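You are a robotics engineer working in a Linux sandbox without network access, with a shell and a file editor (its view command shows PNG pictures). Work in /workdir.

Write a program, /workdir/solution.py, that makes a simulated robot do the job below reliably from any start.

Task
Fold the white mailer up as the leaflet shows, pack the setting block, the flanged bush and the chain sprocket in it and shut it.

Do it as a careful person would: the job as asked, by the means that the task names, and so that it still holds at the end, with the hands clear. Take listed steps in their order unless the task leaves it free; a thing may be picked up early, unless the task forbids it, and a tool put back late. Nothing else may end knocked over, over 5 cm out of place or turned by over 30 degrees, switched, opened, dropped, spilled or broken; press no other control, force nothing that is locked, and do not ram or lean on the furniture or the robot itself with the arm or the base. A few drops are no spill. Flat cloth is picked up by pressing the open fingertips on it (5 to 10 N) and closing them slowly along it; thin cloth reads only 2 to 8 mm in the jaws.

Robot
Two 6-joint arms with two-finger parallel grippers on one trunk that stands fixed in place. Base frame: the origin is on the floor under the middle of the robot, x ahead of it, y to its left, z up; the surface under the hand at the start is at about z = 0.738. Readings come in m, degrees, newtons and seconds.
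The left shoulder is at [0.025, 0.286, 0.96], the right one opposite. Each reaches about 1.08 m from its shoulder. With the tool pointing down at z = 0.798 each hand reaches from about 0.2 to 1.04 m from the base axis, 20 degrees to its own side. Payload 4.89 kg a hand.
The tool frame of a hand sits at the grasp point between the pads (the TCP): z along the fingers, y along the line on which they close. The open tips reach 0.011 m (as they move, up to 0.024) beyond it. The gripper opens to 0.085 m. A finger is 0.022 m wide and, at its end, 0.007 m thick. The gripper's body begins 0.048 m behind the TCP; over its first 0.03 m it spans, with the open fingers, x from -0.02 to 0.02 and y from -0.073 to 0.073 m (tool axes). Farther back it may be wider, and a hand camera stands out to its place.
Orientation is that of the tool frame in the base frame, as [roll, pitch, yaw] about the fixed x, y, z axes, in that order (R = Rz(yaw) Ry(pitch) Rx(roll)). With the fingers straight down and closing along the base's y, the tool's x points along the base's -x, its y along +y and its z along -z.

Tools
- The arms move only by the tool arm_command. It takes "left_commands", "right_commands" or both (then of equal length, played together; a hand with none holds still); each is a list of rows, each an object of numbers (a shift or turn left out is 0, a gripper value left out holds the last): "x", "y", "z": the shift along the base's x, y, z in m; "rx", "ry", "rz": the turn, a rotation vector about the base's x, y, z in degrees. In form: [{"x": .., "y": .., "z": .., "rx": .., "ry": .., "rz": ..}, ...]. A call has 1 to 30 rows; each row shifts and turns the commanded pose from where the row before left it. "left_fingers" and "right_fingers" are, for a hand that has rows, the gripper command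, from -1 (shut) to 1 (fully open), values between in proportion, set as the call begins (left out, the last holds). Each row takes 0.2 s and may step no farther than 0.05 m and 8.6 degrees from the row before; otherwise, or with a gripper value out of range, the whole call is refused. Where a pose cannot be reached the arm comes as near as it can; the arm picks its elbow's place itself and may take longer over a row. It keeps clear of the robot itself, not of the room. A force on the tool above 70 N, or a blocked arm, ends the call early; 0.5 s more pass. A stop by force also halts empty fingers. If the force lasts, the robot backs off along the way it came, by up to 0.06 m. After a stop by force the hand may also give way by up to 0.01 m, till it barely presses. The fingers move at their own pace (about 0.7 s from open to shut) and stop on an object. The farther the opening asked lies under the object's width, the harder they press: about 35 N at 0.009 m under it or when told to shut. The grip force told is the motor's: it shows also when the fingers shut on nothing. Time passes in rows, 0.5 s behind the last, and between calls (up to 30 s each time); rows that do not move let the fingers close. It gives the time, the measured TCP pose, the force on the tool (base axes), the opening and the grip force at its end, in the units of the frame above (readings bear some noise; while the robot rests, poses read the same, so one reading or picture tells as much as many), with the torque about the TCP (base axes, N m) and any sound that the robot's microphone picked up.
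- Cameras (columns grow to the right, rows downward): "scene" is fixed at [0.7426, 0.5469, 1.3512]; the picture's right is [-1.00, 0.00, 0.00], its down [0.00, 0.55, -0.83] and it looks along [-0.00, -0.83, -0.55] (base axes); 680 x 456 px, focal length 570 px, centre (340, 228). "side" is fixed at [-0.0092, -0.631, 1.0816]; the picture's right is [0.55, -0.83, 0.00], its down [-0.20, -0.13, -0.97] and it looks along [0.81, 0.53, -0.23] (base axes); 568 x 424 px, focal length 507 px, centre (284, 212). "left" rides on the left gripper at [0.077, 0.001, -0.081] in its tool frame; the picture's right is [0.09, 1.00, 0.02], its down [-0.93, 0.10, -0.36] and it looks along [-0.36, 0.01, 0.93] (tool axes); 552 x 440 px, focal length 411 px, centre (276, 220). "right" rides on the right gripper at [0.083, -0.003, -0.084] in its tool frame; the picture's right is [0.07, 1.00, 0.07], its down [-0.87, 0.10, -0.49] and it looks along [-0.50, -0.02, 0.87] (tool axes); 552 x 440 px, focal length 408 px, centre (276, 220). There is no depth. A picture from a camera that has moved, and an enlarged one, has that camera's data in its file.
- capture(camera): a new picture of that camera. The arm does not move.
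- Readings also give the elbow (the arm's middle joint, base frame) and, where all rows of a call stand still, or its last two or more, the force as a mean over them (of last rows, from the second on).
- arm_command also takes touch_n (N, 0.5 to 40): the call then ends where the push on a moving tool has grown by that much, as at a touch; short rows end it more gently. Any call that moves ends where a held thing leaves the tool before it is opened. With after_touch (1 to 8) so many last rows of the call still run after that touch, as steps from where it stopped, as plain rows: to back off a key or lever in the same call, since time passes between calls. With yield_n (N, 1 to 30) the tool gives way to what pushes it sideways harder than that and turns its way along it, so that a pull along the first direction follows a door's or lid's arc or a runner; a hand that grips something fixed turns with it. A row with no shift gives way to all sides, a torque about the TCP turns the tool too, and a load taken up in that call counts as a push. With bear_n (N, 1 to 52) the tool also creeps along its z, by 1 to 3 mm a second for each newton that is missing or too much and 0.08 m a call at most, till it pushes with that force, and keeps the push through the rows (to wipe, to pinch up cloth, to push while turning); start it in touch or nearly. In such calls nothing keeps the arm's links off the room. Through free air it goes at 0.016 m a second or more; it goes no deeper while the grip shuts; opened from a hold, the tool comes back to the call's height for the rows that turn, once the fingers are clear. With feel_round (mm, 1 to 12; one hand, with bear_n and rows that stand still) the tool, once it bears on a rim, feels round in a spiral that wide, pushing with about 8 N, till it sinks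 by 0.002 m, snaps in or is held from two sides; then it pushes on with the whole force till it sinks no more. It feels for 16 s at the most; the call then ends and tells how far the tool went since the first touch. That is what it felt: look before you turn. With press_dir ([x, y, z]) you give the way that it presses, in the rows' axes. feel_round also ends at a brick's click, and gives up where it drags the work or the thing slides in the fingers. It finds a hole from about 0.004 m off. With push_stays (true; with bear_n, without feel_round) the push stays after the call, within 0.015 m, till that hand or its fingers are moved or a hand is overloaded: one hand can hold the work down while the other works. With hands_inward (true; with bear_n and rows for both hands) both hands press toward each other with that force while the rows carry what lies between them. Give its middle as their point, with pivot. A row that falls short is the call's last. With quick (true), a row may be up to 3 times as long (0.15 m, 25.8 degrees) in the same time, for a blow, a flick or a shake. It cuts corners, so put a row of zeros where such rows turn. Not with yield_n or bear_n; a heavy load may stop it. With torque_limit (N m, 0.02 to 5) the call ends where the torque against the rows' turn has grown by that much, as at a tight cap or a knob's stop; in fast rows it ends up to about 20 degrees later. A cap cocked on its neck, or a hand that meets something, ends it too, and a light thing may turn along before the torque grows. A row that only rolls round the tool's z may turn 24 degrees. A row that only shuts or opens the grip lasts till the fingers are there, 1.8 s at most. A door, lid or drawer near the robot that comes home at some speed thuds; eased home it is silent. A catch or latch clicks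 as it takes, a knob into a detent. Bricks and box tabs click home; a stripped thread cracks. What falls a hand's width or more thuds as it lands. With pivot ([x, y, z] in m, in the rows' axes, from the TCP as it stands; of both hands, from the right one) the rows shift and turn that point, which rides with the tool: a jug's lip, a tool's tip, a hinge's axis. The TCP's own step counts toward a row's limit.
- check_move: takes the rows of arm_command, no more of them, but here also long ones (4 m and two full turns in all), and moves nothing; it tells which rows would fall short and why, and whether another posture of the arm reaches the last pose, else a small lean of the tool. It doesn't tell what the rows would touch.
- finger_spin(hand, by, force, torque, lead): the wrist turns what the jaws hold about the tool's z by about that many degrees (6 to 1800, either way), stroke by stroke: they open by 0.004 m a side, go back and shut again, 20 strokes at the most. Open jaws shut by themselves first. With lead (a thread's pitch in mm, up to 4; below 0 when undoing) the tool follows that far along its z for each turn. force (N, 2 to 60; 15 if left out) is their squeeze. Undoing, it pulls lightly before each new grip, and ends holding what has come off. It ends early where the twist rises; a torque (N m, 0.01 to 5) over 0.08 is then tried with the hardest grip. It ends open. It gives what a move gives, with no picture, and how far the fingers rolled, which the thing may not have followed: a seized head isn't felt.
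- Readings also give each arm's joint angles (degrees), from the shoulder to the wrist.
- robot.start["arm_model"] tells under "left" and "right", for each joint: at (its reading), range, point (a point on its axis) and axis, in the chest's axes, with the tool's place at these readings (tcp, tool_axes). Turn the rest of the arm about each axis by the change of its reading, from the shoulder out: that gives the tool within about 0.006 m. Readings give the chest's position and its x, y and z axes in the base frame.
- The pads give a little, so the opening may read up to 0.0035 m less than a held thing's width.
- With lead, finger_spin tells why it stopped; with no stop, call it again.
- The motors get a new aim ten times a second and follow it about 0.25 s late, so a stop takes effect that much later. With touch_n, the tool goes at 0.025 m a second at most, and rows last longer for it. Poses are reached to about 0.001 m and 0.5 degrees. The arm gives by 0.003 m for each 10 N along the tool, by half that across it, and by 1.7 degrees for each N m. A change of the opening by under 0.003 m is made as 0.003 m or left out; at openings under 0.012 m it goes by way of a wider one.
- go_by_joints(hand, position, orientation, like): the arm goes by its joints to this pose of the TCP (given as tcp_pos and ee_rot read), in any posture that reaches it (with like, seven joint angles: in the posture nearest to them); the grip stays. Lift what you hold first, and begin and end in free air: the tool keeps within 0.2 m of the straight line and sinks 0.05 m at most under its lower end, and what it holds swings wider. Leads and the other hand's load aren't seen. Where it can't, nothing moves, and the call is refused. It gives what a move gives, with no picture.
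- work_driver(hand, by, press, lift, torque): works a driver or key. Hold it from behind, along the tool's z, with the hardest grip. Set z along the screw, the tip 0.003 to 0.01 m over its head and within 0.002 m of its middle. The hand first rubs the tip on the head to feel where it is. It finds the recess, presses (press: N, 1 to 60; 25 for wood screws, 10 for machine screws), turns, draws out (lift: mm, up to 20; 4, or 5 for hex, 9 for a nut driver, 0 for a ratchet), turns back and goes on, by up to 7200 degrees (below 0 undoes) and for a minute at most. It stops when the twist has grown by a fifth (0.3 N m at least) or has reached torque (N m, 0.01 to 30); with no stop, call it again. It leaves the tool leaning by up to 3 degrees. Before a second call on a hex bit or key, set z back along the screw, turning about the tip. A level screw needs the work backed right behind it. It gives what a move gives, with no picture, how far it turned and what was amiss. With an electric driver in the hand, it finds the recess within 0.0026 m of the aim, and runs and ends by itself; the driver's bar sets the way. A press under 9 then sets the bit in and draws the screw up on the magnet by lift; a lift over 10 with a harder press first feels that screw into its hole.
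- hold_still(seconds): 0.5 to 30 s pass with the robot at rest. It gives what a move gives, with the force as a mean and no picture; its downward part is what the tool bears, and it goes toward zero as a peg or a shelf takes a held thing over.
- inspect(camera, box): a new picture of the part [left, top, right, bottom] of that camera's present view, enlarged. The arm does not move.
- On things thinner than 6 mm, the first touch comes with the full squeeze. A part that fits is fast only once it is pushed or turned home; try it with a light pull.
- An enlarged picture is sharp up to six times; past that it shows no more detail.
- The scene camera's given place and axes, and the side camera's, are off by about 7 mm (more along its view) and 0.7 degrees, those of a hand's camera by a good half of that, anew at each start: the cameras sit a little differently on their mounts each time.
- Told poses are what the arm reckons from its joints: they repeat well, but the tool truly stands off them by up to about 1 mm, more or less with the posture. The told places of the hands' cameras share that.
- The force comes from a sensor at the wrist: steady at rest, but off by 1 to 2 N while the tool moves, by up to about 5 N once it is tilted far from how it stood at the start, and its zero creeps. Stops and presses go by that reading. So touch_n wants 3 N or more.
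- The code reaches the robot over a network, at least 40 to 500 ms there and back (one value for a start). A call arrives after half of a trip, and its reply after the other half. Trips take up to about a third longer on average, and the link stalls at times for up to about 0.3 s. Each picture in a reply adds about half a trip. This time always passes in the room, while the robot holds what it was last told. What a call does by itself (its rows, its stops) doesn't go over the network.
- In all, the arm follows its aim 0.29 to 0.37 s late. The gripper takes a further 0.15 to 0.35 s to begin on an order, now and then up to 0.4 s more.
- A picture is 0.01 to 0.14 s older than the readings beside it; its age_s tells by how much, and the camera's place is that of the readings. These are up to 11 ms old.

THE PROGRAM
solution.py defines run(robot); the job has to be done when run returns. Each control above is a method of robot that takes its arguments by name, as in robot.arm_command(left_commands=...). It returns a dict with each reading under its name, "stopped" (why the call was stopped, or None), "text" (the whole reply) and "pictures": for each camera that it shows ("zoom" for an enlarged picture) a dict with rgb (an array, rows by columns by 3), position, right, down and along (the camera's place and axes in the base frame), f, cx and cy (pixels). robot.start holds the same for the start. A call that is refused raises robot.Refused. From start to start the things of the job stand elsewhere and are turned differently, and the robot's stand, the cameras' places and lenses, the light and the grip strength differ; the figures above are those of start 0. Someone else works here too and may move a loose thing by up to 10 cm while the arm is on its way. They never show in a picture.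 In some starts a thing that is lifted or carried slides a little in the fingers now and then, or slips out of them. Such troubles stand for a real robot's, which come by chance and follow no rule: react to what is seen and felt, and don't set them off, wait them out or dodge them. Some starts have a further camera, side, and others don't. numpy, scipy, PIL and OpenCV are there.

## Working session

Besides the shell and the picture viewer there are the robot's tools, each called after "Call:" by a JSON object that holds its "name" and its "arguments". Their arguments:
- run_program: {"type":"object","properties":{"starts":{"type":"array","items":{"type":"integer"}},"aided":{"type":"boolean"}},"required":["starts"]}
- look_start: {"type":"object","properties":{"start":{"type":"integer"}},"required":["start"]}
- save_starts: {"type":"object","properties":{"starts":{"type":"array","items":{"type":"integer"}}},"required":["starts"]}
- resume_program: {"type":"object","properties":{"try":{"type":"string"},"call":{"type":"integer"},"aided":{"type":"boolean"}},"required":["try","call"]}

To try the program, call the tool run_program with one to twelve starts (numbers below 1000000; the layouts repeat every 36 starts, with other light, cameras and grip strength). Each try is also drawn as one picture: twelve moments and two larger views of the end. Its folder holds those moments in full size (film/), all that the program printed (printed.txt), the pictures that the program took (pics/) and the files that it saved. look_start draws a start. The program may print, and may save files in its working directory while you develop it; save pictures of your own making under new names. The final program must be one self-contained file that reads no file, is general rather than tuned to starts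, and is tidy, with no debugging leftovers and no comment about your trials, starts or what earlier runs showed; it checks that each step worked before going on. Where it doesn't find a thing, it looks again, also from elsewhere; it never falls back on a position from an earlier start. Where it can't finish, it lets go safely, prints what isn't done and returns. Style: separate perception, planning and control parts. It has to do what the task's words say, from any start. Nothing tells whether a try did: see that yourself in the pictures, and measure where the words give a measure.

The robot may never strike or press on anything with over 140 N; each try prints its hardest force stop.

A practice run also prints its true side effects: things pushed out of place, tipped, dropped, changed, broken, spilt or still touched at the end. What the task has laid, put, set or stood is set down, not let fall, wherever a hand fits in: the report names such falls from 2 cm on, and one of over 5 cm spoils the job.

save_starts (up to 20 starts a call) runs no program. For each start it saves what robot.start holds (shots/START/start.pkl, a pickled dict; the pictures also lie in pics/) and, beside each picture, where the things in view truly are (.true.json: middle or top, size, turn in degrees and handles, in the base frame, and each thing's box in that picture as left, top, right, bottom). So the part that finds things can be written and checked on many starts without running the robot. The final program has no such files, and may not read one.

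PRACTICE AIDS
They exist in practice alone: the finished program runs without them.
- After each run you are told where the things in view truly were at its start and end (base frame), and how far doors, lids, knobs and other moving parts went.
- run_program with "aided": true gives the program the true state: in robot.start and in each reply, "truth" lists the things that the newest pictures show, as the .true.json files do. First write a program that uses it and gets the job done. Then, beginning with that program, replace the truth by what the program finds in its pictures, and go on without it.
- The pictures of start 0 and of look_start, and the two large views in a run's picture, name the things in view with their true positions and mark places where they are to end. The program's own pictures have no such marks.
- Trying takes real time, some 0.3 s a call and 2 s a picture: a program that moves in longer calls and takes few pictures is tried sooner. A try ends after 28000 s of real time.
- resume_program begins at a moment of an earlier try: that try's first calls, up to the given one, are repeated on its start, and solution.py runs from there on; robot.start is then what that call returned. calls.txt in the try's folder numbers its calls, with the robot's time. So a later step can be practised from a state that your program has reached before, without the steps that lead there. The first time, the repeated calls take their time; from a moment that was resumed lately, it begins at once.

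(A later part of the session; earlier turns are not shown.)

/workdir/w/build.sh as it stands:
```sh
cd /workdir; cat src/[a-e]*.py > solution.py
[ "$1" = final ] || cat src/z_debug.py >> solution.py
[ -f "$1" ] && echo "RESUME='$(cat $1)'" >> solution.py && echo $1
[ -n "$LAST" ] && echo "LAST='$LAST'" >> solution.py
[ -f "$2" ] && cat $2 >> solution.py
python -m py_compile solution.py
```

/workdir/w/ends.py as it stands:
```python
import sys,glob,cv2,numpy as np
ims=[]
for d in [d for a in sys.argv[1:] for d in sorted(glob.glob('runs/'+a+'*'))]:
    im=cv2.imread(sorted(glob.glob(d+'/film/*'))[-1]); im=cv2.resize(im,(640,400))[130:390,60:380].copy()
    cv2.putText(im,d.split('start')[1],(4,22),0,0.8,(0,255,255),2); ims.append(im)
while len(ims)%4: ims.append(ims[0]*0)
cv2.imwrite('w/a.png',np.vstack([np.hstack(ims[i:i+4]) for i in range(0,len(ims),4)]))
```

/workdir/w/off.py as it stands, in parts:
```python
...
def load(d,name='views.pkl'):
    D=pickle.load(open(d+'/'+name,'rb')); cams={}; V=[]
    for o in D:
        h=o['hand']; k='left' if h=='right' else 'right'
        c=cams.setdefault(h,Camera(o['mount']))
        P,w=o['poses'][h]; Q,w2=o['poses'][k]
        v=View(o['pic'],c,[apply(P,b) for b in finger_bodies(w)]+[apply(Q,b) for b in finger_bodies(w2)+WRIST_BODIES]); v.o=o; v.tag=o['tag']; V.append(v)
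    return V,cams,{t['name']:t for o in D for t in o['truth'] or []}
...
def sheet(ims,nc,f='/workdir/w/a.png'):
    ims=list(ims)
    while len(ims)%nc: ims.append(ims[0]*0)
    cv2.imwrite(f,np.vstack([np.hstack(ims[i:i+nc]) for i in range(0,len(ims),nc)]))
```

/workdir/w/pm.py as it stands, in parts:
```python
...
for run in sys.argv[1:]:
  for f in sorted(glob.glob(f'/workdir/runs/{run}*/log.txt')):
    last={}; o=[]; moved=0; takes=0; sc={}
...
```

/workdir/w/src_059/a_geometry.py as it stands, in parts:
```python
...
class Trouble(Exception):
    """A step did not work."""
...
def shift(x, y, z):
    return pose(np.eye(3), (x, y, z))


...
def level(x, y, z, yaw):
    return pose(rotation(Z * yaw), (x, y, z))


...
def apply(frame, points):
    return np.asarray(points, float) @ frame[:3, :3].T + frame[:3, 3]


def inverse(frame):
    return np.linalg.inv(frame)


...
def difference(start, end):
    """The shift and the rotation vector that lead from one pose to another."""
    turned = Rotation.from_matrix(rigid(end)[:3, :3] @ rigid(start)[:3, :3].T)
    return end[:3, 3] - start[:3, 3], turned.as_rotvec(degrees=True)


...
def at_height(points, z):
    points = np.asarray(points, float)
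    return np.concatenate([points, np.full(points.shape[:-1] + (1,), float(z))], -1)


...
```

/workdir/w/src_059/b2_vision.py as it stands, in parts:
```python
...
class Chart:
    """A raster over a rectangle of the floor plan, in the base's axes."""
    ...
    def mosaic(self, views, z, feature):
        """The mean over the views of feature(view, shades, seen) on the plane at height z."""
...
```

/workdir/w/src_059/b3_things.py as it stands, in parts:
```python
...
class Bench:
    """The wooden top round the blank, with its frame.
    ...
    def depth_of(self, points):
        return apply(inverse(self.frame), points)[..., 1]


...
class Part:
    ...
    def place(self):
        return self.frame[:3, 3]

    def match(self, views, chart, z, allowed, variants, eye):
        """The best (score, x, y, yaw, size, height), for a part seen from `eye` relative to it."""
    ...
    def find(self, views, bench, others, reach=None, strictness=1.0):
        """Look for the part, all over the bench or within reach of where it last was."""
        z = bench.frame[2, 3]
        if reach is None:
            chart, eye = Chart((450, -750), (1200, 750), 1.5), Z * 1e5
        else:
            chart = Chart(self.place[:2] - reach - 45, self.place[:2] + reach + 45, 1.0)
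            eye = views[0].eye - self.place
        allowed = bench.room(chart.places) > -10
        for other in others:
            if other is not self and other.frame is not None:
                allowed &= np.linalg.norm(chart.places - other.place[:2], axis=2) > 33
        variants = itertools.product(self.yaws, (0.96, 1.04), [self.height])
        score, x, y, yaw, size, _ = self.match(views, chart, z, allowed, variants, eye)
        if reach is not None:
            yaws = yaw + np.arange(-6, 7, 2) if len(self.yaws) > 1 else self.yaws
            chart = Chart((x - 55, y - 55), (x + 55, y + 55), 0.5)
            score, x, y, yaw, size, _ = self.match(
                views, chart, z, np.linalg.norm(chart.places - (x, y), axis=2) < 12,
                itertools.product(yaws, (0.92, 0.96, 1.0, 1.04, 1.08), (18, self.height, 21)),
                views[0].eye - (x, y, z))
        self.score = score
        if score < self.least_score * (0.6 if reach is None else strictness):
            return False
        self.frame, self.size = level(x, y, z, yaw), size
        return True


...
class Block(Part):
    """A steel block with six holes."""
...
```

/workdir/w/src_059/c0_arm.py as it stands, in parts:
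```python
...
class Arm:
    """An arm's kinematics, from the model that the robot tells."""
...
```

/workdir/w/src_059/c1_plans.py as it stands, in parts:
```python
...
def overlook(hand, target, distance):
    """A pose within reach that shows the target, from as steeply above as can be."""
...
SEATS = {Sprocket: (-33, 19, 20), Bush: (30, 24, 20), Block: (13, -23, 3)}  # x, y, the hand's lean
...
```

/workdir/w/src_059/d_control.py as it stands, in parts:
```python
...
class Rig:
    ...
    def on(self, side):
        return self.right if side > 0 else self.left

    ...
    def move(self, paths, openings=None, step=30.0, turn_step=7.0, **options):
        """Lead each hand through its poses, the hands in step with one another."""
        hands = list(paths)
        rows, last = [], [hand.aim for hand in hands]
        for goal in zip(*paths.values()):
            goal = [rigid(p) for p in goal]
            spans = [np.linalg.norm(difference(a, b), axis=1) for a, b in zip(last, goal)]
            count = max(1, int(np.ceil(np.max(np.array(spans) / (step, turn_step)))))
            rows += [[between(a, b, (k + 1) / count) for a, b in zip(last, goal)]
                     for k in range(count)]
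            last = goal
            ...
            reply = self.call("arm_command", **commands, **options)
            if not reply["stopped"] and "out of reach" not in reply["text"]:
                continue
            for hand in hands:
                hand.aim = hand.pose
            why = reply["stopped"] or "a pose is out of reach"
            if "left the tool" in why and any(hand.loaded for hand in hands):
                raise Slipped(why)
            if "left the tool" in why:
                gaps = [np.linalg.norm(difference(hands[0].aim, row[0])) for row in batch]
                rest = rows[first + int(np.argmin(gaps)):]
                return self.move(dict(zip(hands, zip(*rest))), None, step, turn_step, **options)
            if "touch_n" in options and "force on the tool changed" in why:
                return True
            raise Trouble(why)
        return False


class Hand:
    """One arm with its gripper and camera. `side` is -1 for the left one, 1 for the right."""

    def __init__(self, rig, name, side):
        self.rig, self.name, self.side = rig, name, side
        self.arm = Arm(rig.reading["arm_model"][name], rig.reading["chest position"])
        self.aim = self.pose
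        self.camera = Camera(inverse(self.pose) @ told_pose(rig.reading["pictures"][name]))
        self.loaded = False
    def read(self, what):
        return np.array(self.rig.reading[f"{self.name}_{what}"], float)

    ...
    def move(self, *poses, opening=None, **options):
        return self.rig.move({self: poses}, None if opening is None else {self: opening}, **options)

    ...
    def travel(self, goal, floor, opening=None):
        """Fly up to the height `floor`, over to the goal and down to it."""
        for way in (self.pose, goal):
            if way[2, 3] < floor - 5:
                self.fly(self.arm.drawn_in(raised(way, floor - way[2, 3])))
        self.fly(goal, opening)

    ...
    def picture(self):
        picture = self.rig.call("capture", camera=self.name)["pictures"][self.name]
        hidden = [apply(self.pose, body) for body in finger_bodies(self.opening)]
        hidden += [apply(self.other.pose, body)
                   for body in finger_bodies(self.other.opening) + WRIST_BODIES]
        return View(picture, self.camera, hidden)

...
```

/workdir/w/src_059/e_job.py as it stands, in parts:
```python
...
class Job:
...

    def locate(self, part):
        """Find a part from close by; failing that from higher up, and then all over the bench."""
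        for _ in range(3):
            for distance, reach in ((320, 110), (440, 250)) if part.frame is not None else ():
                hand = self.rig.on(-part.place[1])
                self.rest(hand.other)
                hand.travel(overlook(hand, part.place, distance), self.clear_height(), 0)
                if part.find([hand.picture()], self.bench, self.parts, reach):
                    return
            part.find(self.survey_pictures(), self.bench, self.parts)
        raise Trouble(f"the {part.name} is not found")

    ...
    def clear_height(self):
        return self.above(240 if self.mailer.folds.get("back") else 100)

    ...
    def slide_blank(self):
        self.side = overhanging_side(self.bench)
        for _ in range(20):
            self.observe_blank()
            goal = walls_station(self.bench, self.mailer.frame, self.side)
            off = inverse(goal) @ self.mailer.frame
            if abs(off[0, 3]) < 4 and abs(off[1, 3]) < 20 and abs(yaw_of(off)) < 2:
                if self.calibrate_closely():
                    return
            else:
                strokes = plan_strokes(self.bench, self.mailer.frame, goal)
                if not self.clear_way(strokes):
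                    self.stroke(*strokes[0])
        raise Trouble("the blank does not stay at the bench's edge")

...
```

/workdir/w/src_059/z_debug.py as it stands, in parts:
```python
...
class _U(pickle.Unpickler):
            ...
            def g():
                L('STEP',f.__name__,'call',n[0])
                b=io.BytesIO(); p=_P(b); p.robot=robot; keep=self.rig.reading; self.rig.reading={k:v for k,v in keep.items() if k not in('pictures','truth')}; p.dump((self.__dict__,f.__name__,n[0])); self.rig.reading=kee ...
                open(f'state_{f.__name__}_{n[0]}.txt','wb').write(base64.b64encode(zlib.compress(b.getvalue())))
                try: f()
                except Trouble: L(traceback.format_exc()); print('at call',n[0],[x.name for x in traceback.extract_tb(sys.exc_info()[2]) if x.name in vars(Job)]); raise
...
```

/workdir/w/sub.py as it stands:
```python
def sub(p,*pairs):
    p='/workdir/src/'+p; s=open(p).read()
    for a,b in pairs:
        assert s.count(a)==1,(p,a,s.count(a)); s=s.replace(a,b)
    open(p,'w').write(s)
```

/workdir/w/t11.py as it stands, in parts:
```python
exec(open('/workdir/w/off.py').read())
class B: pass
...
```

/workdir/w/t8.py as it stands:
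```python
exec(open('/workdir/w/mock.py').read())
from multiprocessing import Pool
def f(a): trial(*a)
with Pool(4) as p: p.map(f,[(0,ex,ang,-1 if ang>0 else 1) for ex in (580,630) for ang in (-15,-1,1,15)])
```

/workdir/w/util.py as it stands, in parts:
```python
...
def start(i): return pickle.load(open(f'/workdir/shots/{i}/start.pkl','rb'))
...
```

View /workdir/w/a.png

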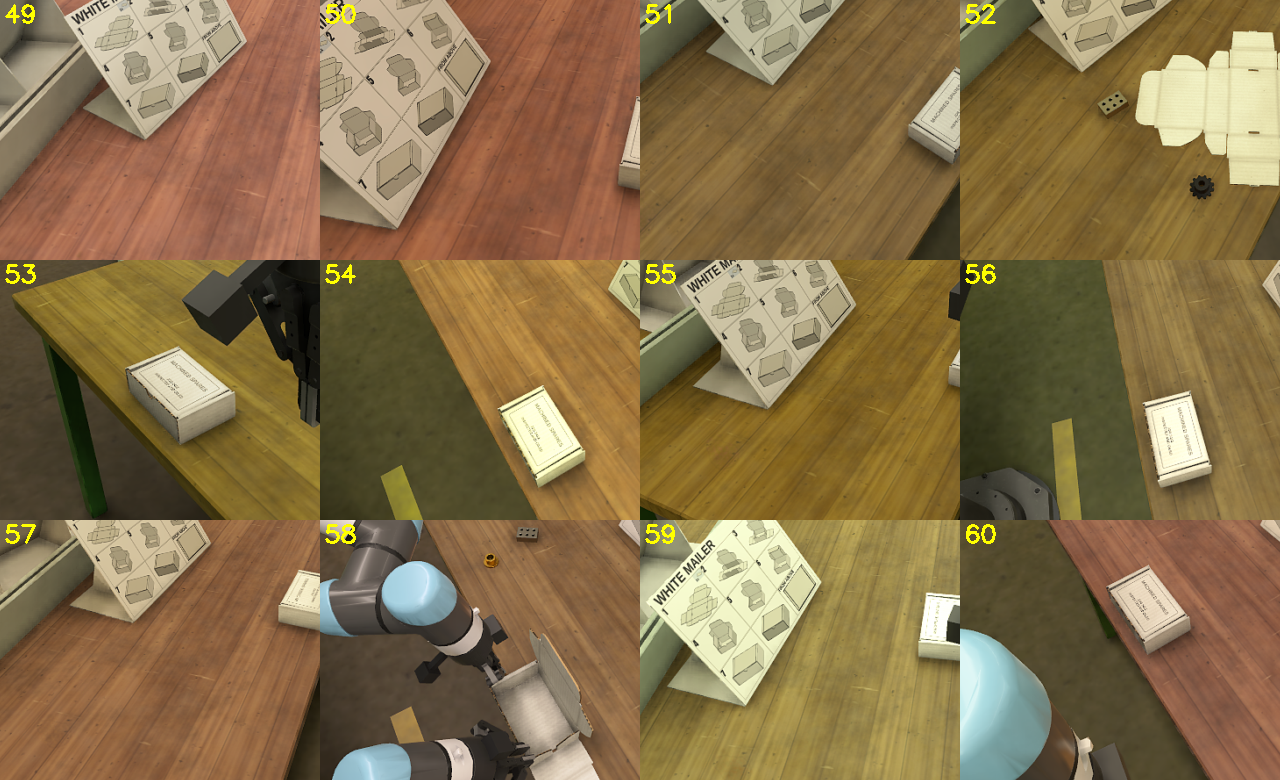

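```bash
cd /workdir && ls runs/059_start49/pics | tail -3; sed -i "s#im=cv2.imread(sorted(glob.glob(d+'/film/\*'))\[-1\]); im=.*#im=cv2.resize(cv2.imread(sorted(glob.glob(d+'/pics/*.png')+glob.glob(d+'/pics/*.jpg'))[-1])[:260,110:450],(300,229))#" w/ends.py && python w/ends.py 059; cat > w/t12.py <<'EOF'
exec(open('/workdir/w/off.py').read())
import re
from multiprocessing import Pool
cv2.setNumThreads(1)
def one(d):
    V,cams,T=load(d); log=open(d+'/log.txt').read()
    for v in V[10:][::-1]:
        if v.tag[-1]!='calibrate_closely' : v.camera.error=v.o['error']
    m=re.findall(r'SEE #9 .*?\[(.*?)\] (\S+)',log)[-1]; F=level(*map(float,m[0].split()),float(m[1])); vs=V[:10]
    b=Bench(vs,F); P=[k() for k in SEATS]; s=d[5:]
    for p in P:
        t=re.findall(r'PART #1[0-2] '+p.name+r' True \S+ \[(.*?)\]',log); t=np.array(t[0].split(),float)[:2] if t else np.array([1016,165])
        p.least_score=0; p.find(vs,b,P); q=type(p)(); q.least_score=0; q.find(vs,b,P)
        s+=f" | {p.name[-5:]} {p.score:.2f} off {np.linalg.norm(p.place[:2]-t):.0f} 2nd {q.score:.2f}@{np.linalg.norm(q.place[:2]-t):.0f}"
    return s
with Pool(2) as p: print(*p.map(one,[d for a in sys.argv[1:] for d in sorted(glob.glob('runs/'+a+'*'))]),sep='\n')
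EOF
OMP_NUM_THREADS=1 python w/t12.py 058 059
```

```text
531_right.png
533_right.json
533_right.png
058_start37 | ocket 0.75 off 5 2nd 0.36@459 |  bush 0.54 off 3 2nd 0.18@581 | block 0.27 off 4 2nd 0.20@835
058_start42 | ocket 0.72 off 2 2nd 0.31@577 |  bush 0.56 off 0 2nd 0.15@547 | block 0.36 off 2 2nd 0.18@917
058_start44 | ocket 0.77 off 3 2nd 0.44@424 |  bush 0.36 off 1 2nd 0.22@521 | block 0.43 off 1 2nd 0.15@1142
058_start46 | ocket 0.85 off 3 2nd 0.27@229 |  bush 0.43 off 1 2nd 0.17@467 | block 0.32 off 0 2nd 0.21@881
058_start47 | ocket 0.73 off 4 2nd 0.26@595 |  bush 0.46 off 0 2nd 0.18@225 | block 0.42 off 1 2nd 0.21@910
058_start48 | ocket 0.73 off 2 2nd 0.41@762 |  bush 0.34 off 3 2nd 0.16@98 | block 0.36 off 2 2nd 0.17@35
059_start49 | ocket 0.76 off 4 2nd 0.35@1055 |  bush 0.47 off 0 2nd 0.17@167 | block 0.33 off 1 2nd 0.19@34
059_start50 | ocket 0.73 off 3 2nd 0.30@954 |  bush 0.44 off 1 2nd 0.16@388 | block 0.32 off 1 2nd 0.20@764
059_start51 | ocket 0.68 off 3 2nd 0.38@649 |  bush 0.46 off 1 2nd 0.17@462 | block 0.26 off 2 2nd 0.19@871
059_start52 | ocket 0.79 off 2 2nd 0.21@1055 |  bush 0.49 off 2 2nd 0.16@518 | block 0.20 off 870 2nd 0.19@843
059_start53 | ocket 0.81 off 2 2nd 0.32@507 |  bush 0.40 off 2 2nd 0.20@711 | block 0.32 off 1 2nd 0.20@998
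059_start54 | ocket 0.83 off 3 2nd 0.37@424 |  bush 0.43 off 0 2nd 0.18@645 | block 0.34 off 1 2nd 0.13@34
059_start55 | ocket 0.86 off 1 2nd 0.37@379 |  bush 0.47 off 1 2nd 0.19@83 | block 0.34 off 0 2nd 0.18@909
059_start56 | ocket 0.85 off 4 2nd 0.42@1195 |  bush 0.45 off 1 2nd 0.18@689 | block 0.30 off 1 2nd 0.19@939
059_start57 | ocket 0.83 off 2 2nd 0.23@321 |  bush 0.55 off 2 2nd 0.17@564 | block 0.32 off 0 2nd 0.16@34
059_start58 | ocket 0.73 off 4 2nd 0.39@642 |  bush 0.49 off 2 2nd 0.19@106 | block 0.27 off 1 2nd 0.11@33
059_start59 | ocket 0.71 off 1 2nd 0.34@1009 |  bush 0.44 off 1 2nd 0.19@877 | block 0.31 off 1 2nd 0.20@460
059_start60 | ocket 0.77 off 2 2nd 0.29@453 |  bush 0.44 off 1 2nd 0.18@1004 | block 0.36 off 0 2nd 0.20@834
```

View /workdir/w/a.png

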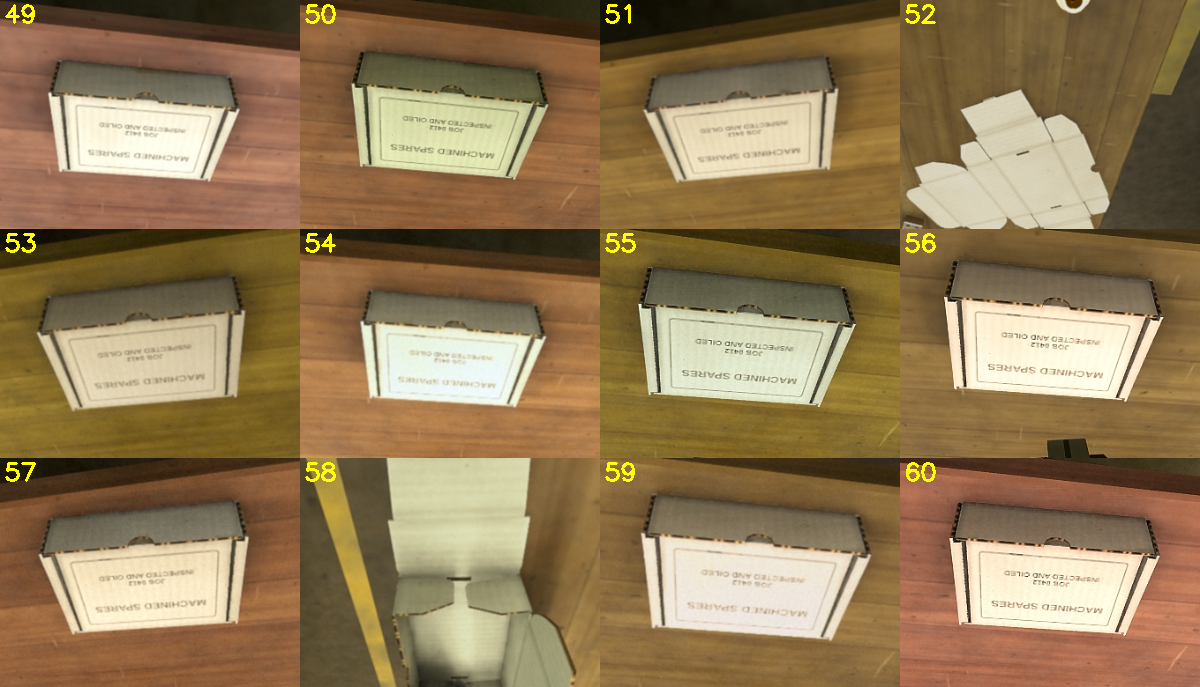

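```bash
cd /workdir && cat > w/t13.py <<'EOF'
exec(open('/workdir/w/off.py').read())
import re
d='runs/059_start52'; V,cams,T=load(d); log=open(d+'/log.txt').read()
for v in V[10:]: v.camera.error=v.o['error']
m=re.findall(r'SEE #9 .*?\[(.*?)\] (\S+)',log)[-1]; F=level(*map(float,m[0].split()),float(m[1])); vs=V[:10]; b=Bench(vs,F); p=Block()
print([c.error for c in cams.values()],b.room(np.array([1016,165.])))
ch=Chart((956,105),(1076,225),1.5); ims=[]
for i,w in enumerate([[v] for v in vs]+[vs]):
    print(i,np.round(p.match(w,ch,F[2,3],np.linalg.norm(ch.places-(1016,165),axis=2)<10,itertools.product(p.yaws,(.92,.96,1.04),[19.5]),Z*1e5),2))
    c2=Chart((966,115),(1066,215),.5); ims.append(np.clip(np.exp(c2.mosaic(w,F[2,3]+19.5,lambda v,s,k:s)[0])-10,0,255)[...,::-1].astype('u1'))
sheet(ims,6)
EOF
python w/t13.py
```

```text
[array([-3.89,  1.02,  2.99,  0.2 , -0.37, -0.18, -0.07]), array([ 2.81,  0.92,  3.45, -0.07,  0.34,  0.34, -0.16])] 129.65967
0 [   0.23 1014.5   168.     60.      0.92   19.5 ]
1 [   0.   1022.    172.5    50.      1.04   19.5 ]
2 [   0.27 1014.5   165.     60.      0.92   19.5 ]
3 [   0.17 1014.5   165.     60.      0.92   19.5 ]
4 [   0.29 1013.    168.     60.      0.92   19.5 ]
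5 [  0.   956.   105.   170.     1.04  19.5 ]
6 [  0.   956.   105.   170.     1.04  19.5 ]
7 [   0.33 1013.    163.5    60.      0.92   19.5 ]
8 [   0.   1010.    160.5     0.      0.92   19.5 ]
9 [   0.18 1013.    162.     60.      0.92   19.5 ]
10 [   0.19 1014.5   165.     60.      0.92   19.5 ]
```

View /workdir/w/a.png

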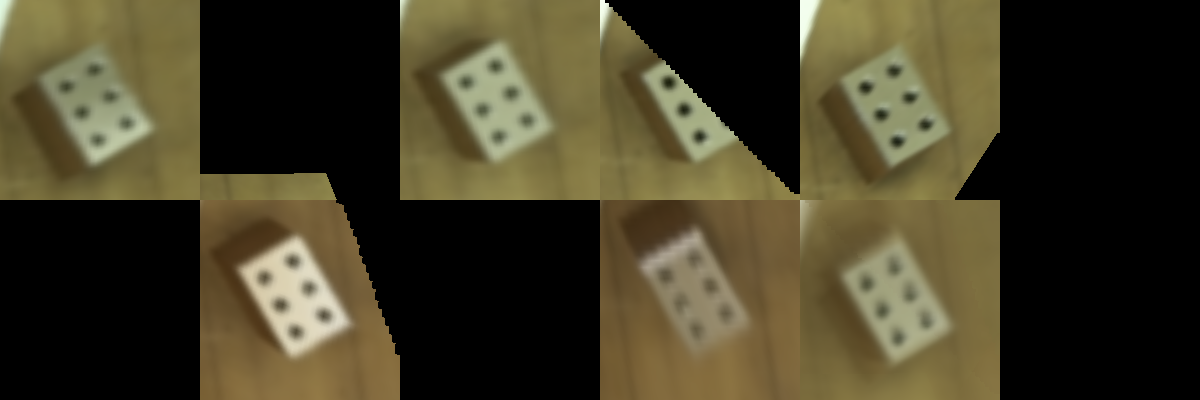

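```bash
cd /workdir && sed -n '238,248p' runs/059_start58/calls.txt | cut -c1-260; grep -h '!!' runs/05[6-9]*/log.txt | sed -E 's/^ *[0-9]+ [0-9.]+ ([a-z_]+).*!! /\1: /; s/[0-9.]+/N/g' | cut -c1-110 | sort | uniq -c | sort -rn | head -24
```

```text
238 557.2 s arm_command
239 559.0 s arm_command
240 560.8 s arm_command
241 562.6 s arm_command
242 563.8 s arm_command
243 565.0 s arm_command
244 566.4 s arm_command
245 570.8 s arm_command
246 572.2 s arm_command
247 576.7 s arm_command
     65 set_down: stopped in row N (left hand): the force on the tool changed by as much as was asked; the commanded p
     34 set_down: stopped in row N (right hand): the force on the tool changed by as much as was asked; the commanded 
     21 click_home: heard: click
     17 seat_tab: heard: click
      6 roll_side: heard: click
      1 seat_tab: stopped in row N (left hand): the force on the tool passed its limit at N N (the readings are from a
```

```bash
cd /workdir && python - <<'EOF'
import re,glob,numpy as np,collections
M=collections.defaultdict(list)
for f in glob.glob('runs/05[89]*/log.txt'):
    for l in open(f):
        m=re.match(r'\s+(\d+) \S+ (\w+)',l)
        if m:
            for F in re.findall(r'F\[(.*?)\]',l): M[m[2]].append((np.linalg.norm(np.array(F.split(),float)).round(),f[5:16],m[1]))
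print(*[f"{k}:{max(v)[0]:.0f}({max(v)[1][-2:]},{max(v)[2]})" for k,v in M.items()])
EOF
for d in runs/059*; do echo $d $(grep -o 'agr [0-9.]*' $d/log.txt | sort | head -2) rolls $(grep -c 'seat_tab.* w\(29\|30\|31\)' $d/log.txt) $(grep 'SEE' $d/log.txt | grep -o 'lid=.* flap=.*' | tail -n +4 | sed 's/[a-z]*=//g; s/$/;/'); done
```

```text
rest:2(60,481) pictures_from:4(52,88) feel_blank:7(58,27) locate:2(60,29) observe:3(60,511) approach:3(42,469) take:5(46,48) park:4(37,447) set_down:4(54,50) stroke:15(59,82) raise_wall:15(55,160) turn_to_front:2(60,179) hold_base:27(59,208) fold_ear:7(60,201) fold_all_ears:3(51,224) hold_ears:3(54,251) square_walls:34(44,265) lift_side:5(51,315) roll_over:5(54,324) seat_tab:38(48,306) click_home:28(56,323) roll_sides:13(47,347) align:11(53,325) carry_in:4(56,396) check_packed:2(60,389) pinch:6(51,469) bend_flap:3(56,419) let_go:6(51,475) fold_wing:7(51,454) tuck:7(42,550) press_lid:9(60,516) withdraw:2(58,247)
runs/059_start49 agr 0.78 agr 0.82 rolls 2 2 44 94 93; 82 80 94 93; 92 89 94 93;
runs/059_start50 agr 0.84 agr 0.87 rolls 2 -1 48 94 97; 80 97 94 97; 90 89 94 97;
runs/059_start51 agr 0.87 agr 0.88 rolls 2 -1 46 94 97; 80 96 94 97; 90 89 94 97;
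runs/059_start52 agr 0.99 agr 0.99 rolls 0
runs/059_start53 agr 0.87 agr 0.89 rolls 2 0 43 88 93; 82 95 88 93; 92 89 88 93;
runs/059_start54 agr 0.87 agr 0.89 rolls 2 1 46 92 91; 81 82 92 91; 92 82 92 91;
runs/059_start55 agr 0.86 agr 0.86 rolls 2 0 46 91 91; 81 95 91 92; 92 89 91 92;
runs/059_start56 agr 0.87 agr 0.90 rolls 2 -0 46 97 91; 82 96 97 91; 91 89 97 91;
runs/059_start57 agr 0.87 agr 0.87 rolls 2 1 45 94 94; 81 81 94 94; 92 89 94 94;
runs/059_start58 agr 0.92 agr 0.94 rolls 1
runs/059_start59 agr 0.86 agr 0.88 rolls 2 0 45 90 92; 82 94 90 92; 93 89 90 92;
runs/059_start60 agr 0.87 agr 0.92 rolls 2 0 44 95 93; 82 82 95 93; 92 82 95 93;
```

```bash
cd /workdir && python - <<'EOF'
exec(open('w/sub.py').read())
s=open('src/d_control.py').read()
a=s.index('            if "left the tool" in why:\n'); b=s.index("class Hand:")
sub('d_control.py',(s[a:b],'''            if "force on the tool changed" in why:
                return True
            gaps = [np.linalg.norm(difference(hands[0].aim, row[0])) for row in batch]
            rest = dict(zip(hands, zip(*rows[first + int(np.argmin(gaps)):])))
            if "left the tool" in why:
                return self.move(rest, None, step, turn_step, **options)
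            jolted = "passed its limit" in why and not {"touch_n", "bear_n"} & options.keys()
            if not jolted or self.move(rest, None, 4.0, 2.0, touch_n=40, **options):
                raise Trouble(why)
            break
        return False


'''),
('''        """Lead each hand through its poses, the hands in step with one another."""
''','''        """Lead the hands through their poses, in step; True if a touch ended the move.

        After a stop by force they feel their way on slowly, and give up if they meet anything.
        """
'''))
s=open('src/e_job.py').read()
a=s.index('    def locate(self, part):'); b=s.index('        raise Trouble(f"the {part.name} is not found")')
sub('e_job.py',(s[a:b],'''    def look_for(self, part, distance=320, reach=110, strictness=1.0):
        hand = self.rig.on(-part.place[1])
        self.rest(hand.other)
        hand.travel(overlook(hand, part.place, distance), self.clear_height(), 0)
        return part.find([hand.picture()], self.bench, self.parts, reach, strictness)

    def locate(self, part):
        """Find a part from close by: where it last was, or else on a sweep over the bench."""
        last = [] if part.frame is None else [part.frame]
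        if last and self.look_for(part):
            return
        for frame in last + [self.bench.frame @ shift(x, y, 0) for x, y in SWEEP]:
            part.frame = frame
            if self.look_for(part, 390, 250, 0.7) and self.look_for(part):
                return
'''))
sub('c1_plans.py',('''over the bench


def rest_pose''','''over the bench
SWEEP = ([(x, 340) for x in range(-500, 501, 200)]
         + [(x, 130) for x in range(500, -501, -200)])  # places on the bench for closer looks


def rest_pose'''))
sub('b3_things.py',("allowed = bench.room(chart.places) > -10","allowed = (bench.room(chart.places) > -10) & (bench.depth_of(at_height(chart.places, z)) < 540)"))
sub('b3_things.py',("        allowed = (bench.room(chart.places) > -10) & (bench.depth_of(at_height(chart.places, z)) < 540)\n","        allowed = bench.room(chart.places) > -10\n        allowed &= bench.depth_of(at_height(chart.places, z)) < 560\n"))
EOF
cat > w/t14.py <<'EOF'
exec(open('/workdir/w/off.py').read())
import json,re
S=pickle.load(open('shots/0/start.pkl','rb')); V,cams,T=load('runs/059_start52')
class H: pass
hs={}
for n in('left','right'): h=hs[n]=H(); h.arm=Arm(S['arm_model'][n],S['chest position']); h.camera=cams[n]
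for x0 in (575,645):
  for yaw in (-15,15):
    B=level(x0,0,738,yaw-90); o=[]
    for x,y in SWEEP:
        p=apply(B,(x,y,0)); h=hs['right' if p[1]<0 else 'left']; g=overlook(h,p,390); q=apply(inverse(B),g[:3,3]); o.append('%.0f,%.0f'%(q[1],q[2]))
    print(x0,yaw,*o)
EOF
python w/t14.py; python - <<'EOF'
import json,glob
P=[]
for s in range(36):
    T={}
    for f in glob.glob(f'shots/{s}/pics/*.true.json'):
        j=json.load(open(f)); j=j if isinstance(j,list) else j.get('things',j)
        T.update({t['name']:t for t in j})
    P+=[(T[k]['centre'][0],T[k]['centre'][1],s) for k in ('chain sprocket','setting block','flanged bush') if k in T]
print(sorted(P)[-6:],sorted(P,key=lambda p:abs(p[1]))[-4:])
EOF
```

```text
575 -15 260,255 255,255 254,255 298,268 295,268 296,268 86,268 86,268 91,268 89,266 91,266 96,266
575 15 300,266 298,266 299,266 250,256 251,256 255,256 91,268 87,268 85,268 91,266 89,266 90,266
645 -15 219,236 256,255 254,255 297,268 295,268 296,268 85,268 86,268 90,268 89,266 91,266 96,266
645 15 300,266 298,266 299,266 207,236 251,256 213,236 91,268 87,268 85,268 91,266 89,266 90,266
[(0.977, 0.169, 26), (0.981, 0.16, 1), (0.999, 0.094, 1), (1.015, 0.195, 5), (1.016, 0.165, 16), (1.027, -0.237, 11)] [(0.744, -0.534, 9), (0.781, 0.546, 18), (0.688, 0.599, 30), (0.78, 0.602, 30)]
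```

```bash
cd /workdir && python w/t8.py | tail -2; sh w/build.sh -
```

```text
0 580 15 -1 0
0 630 1 -1 0
```

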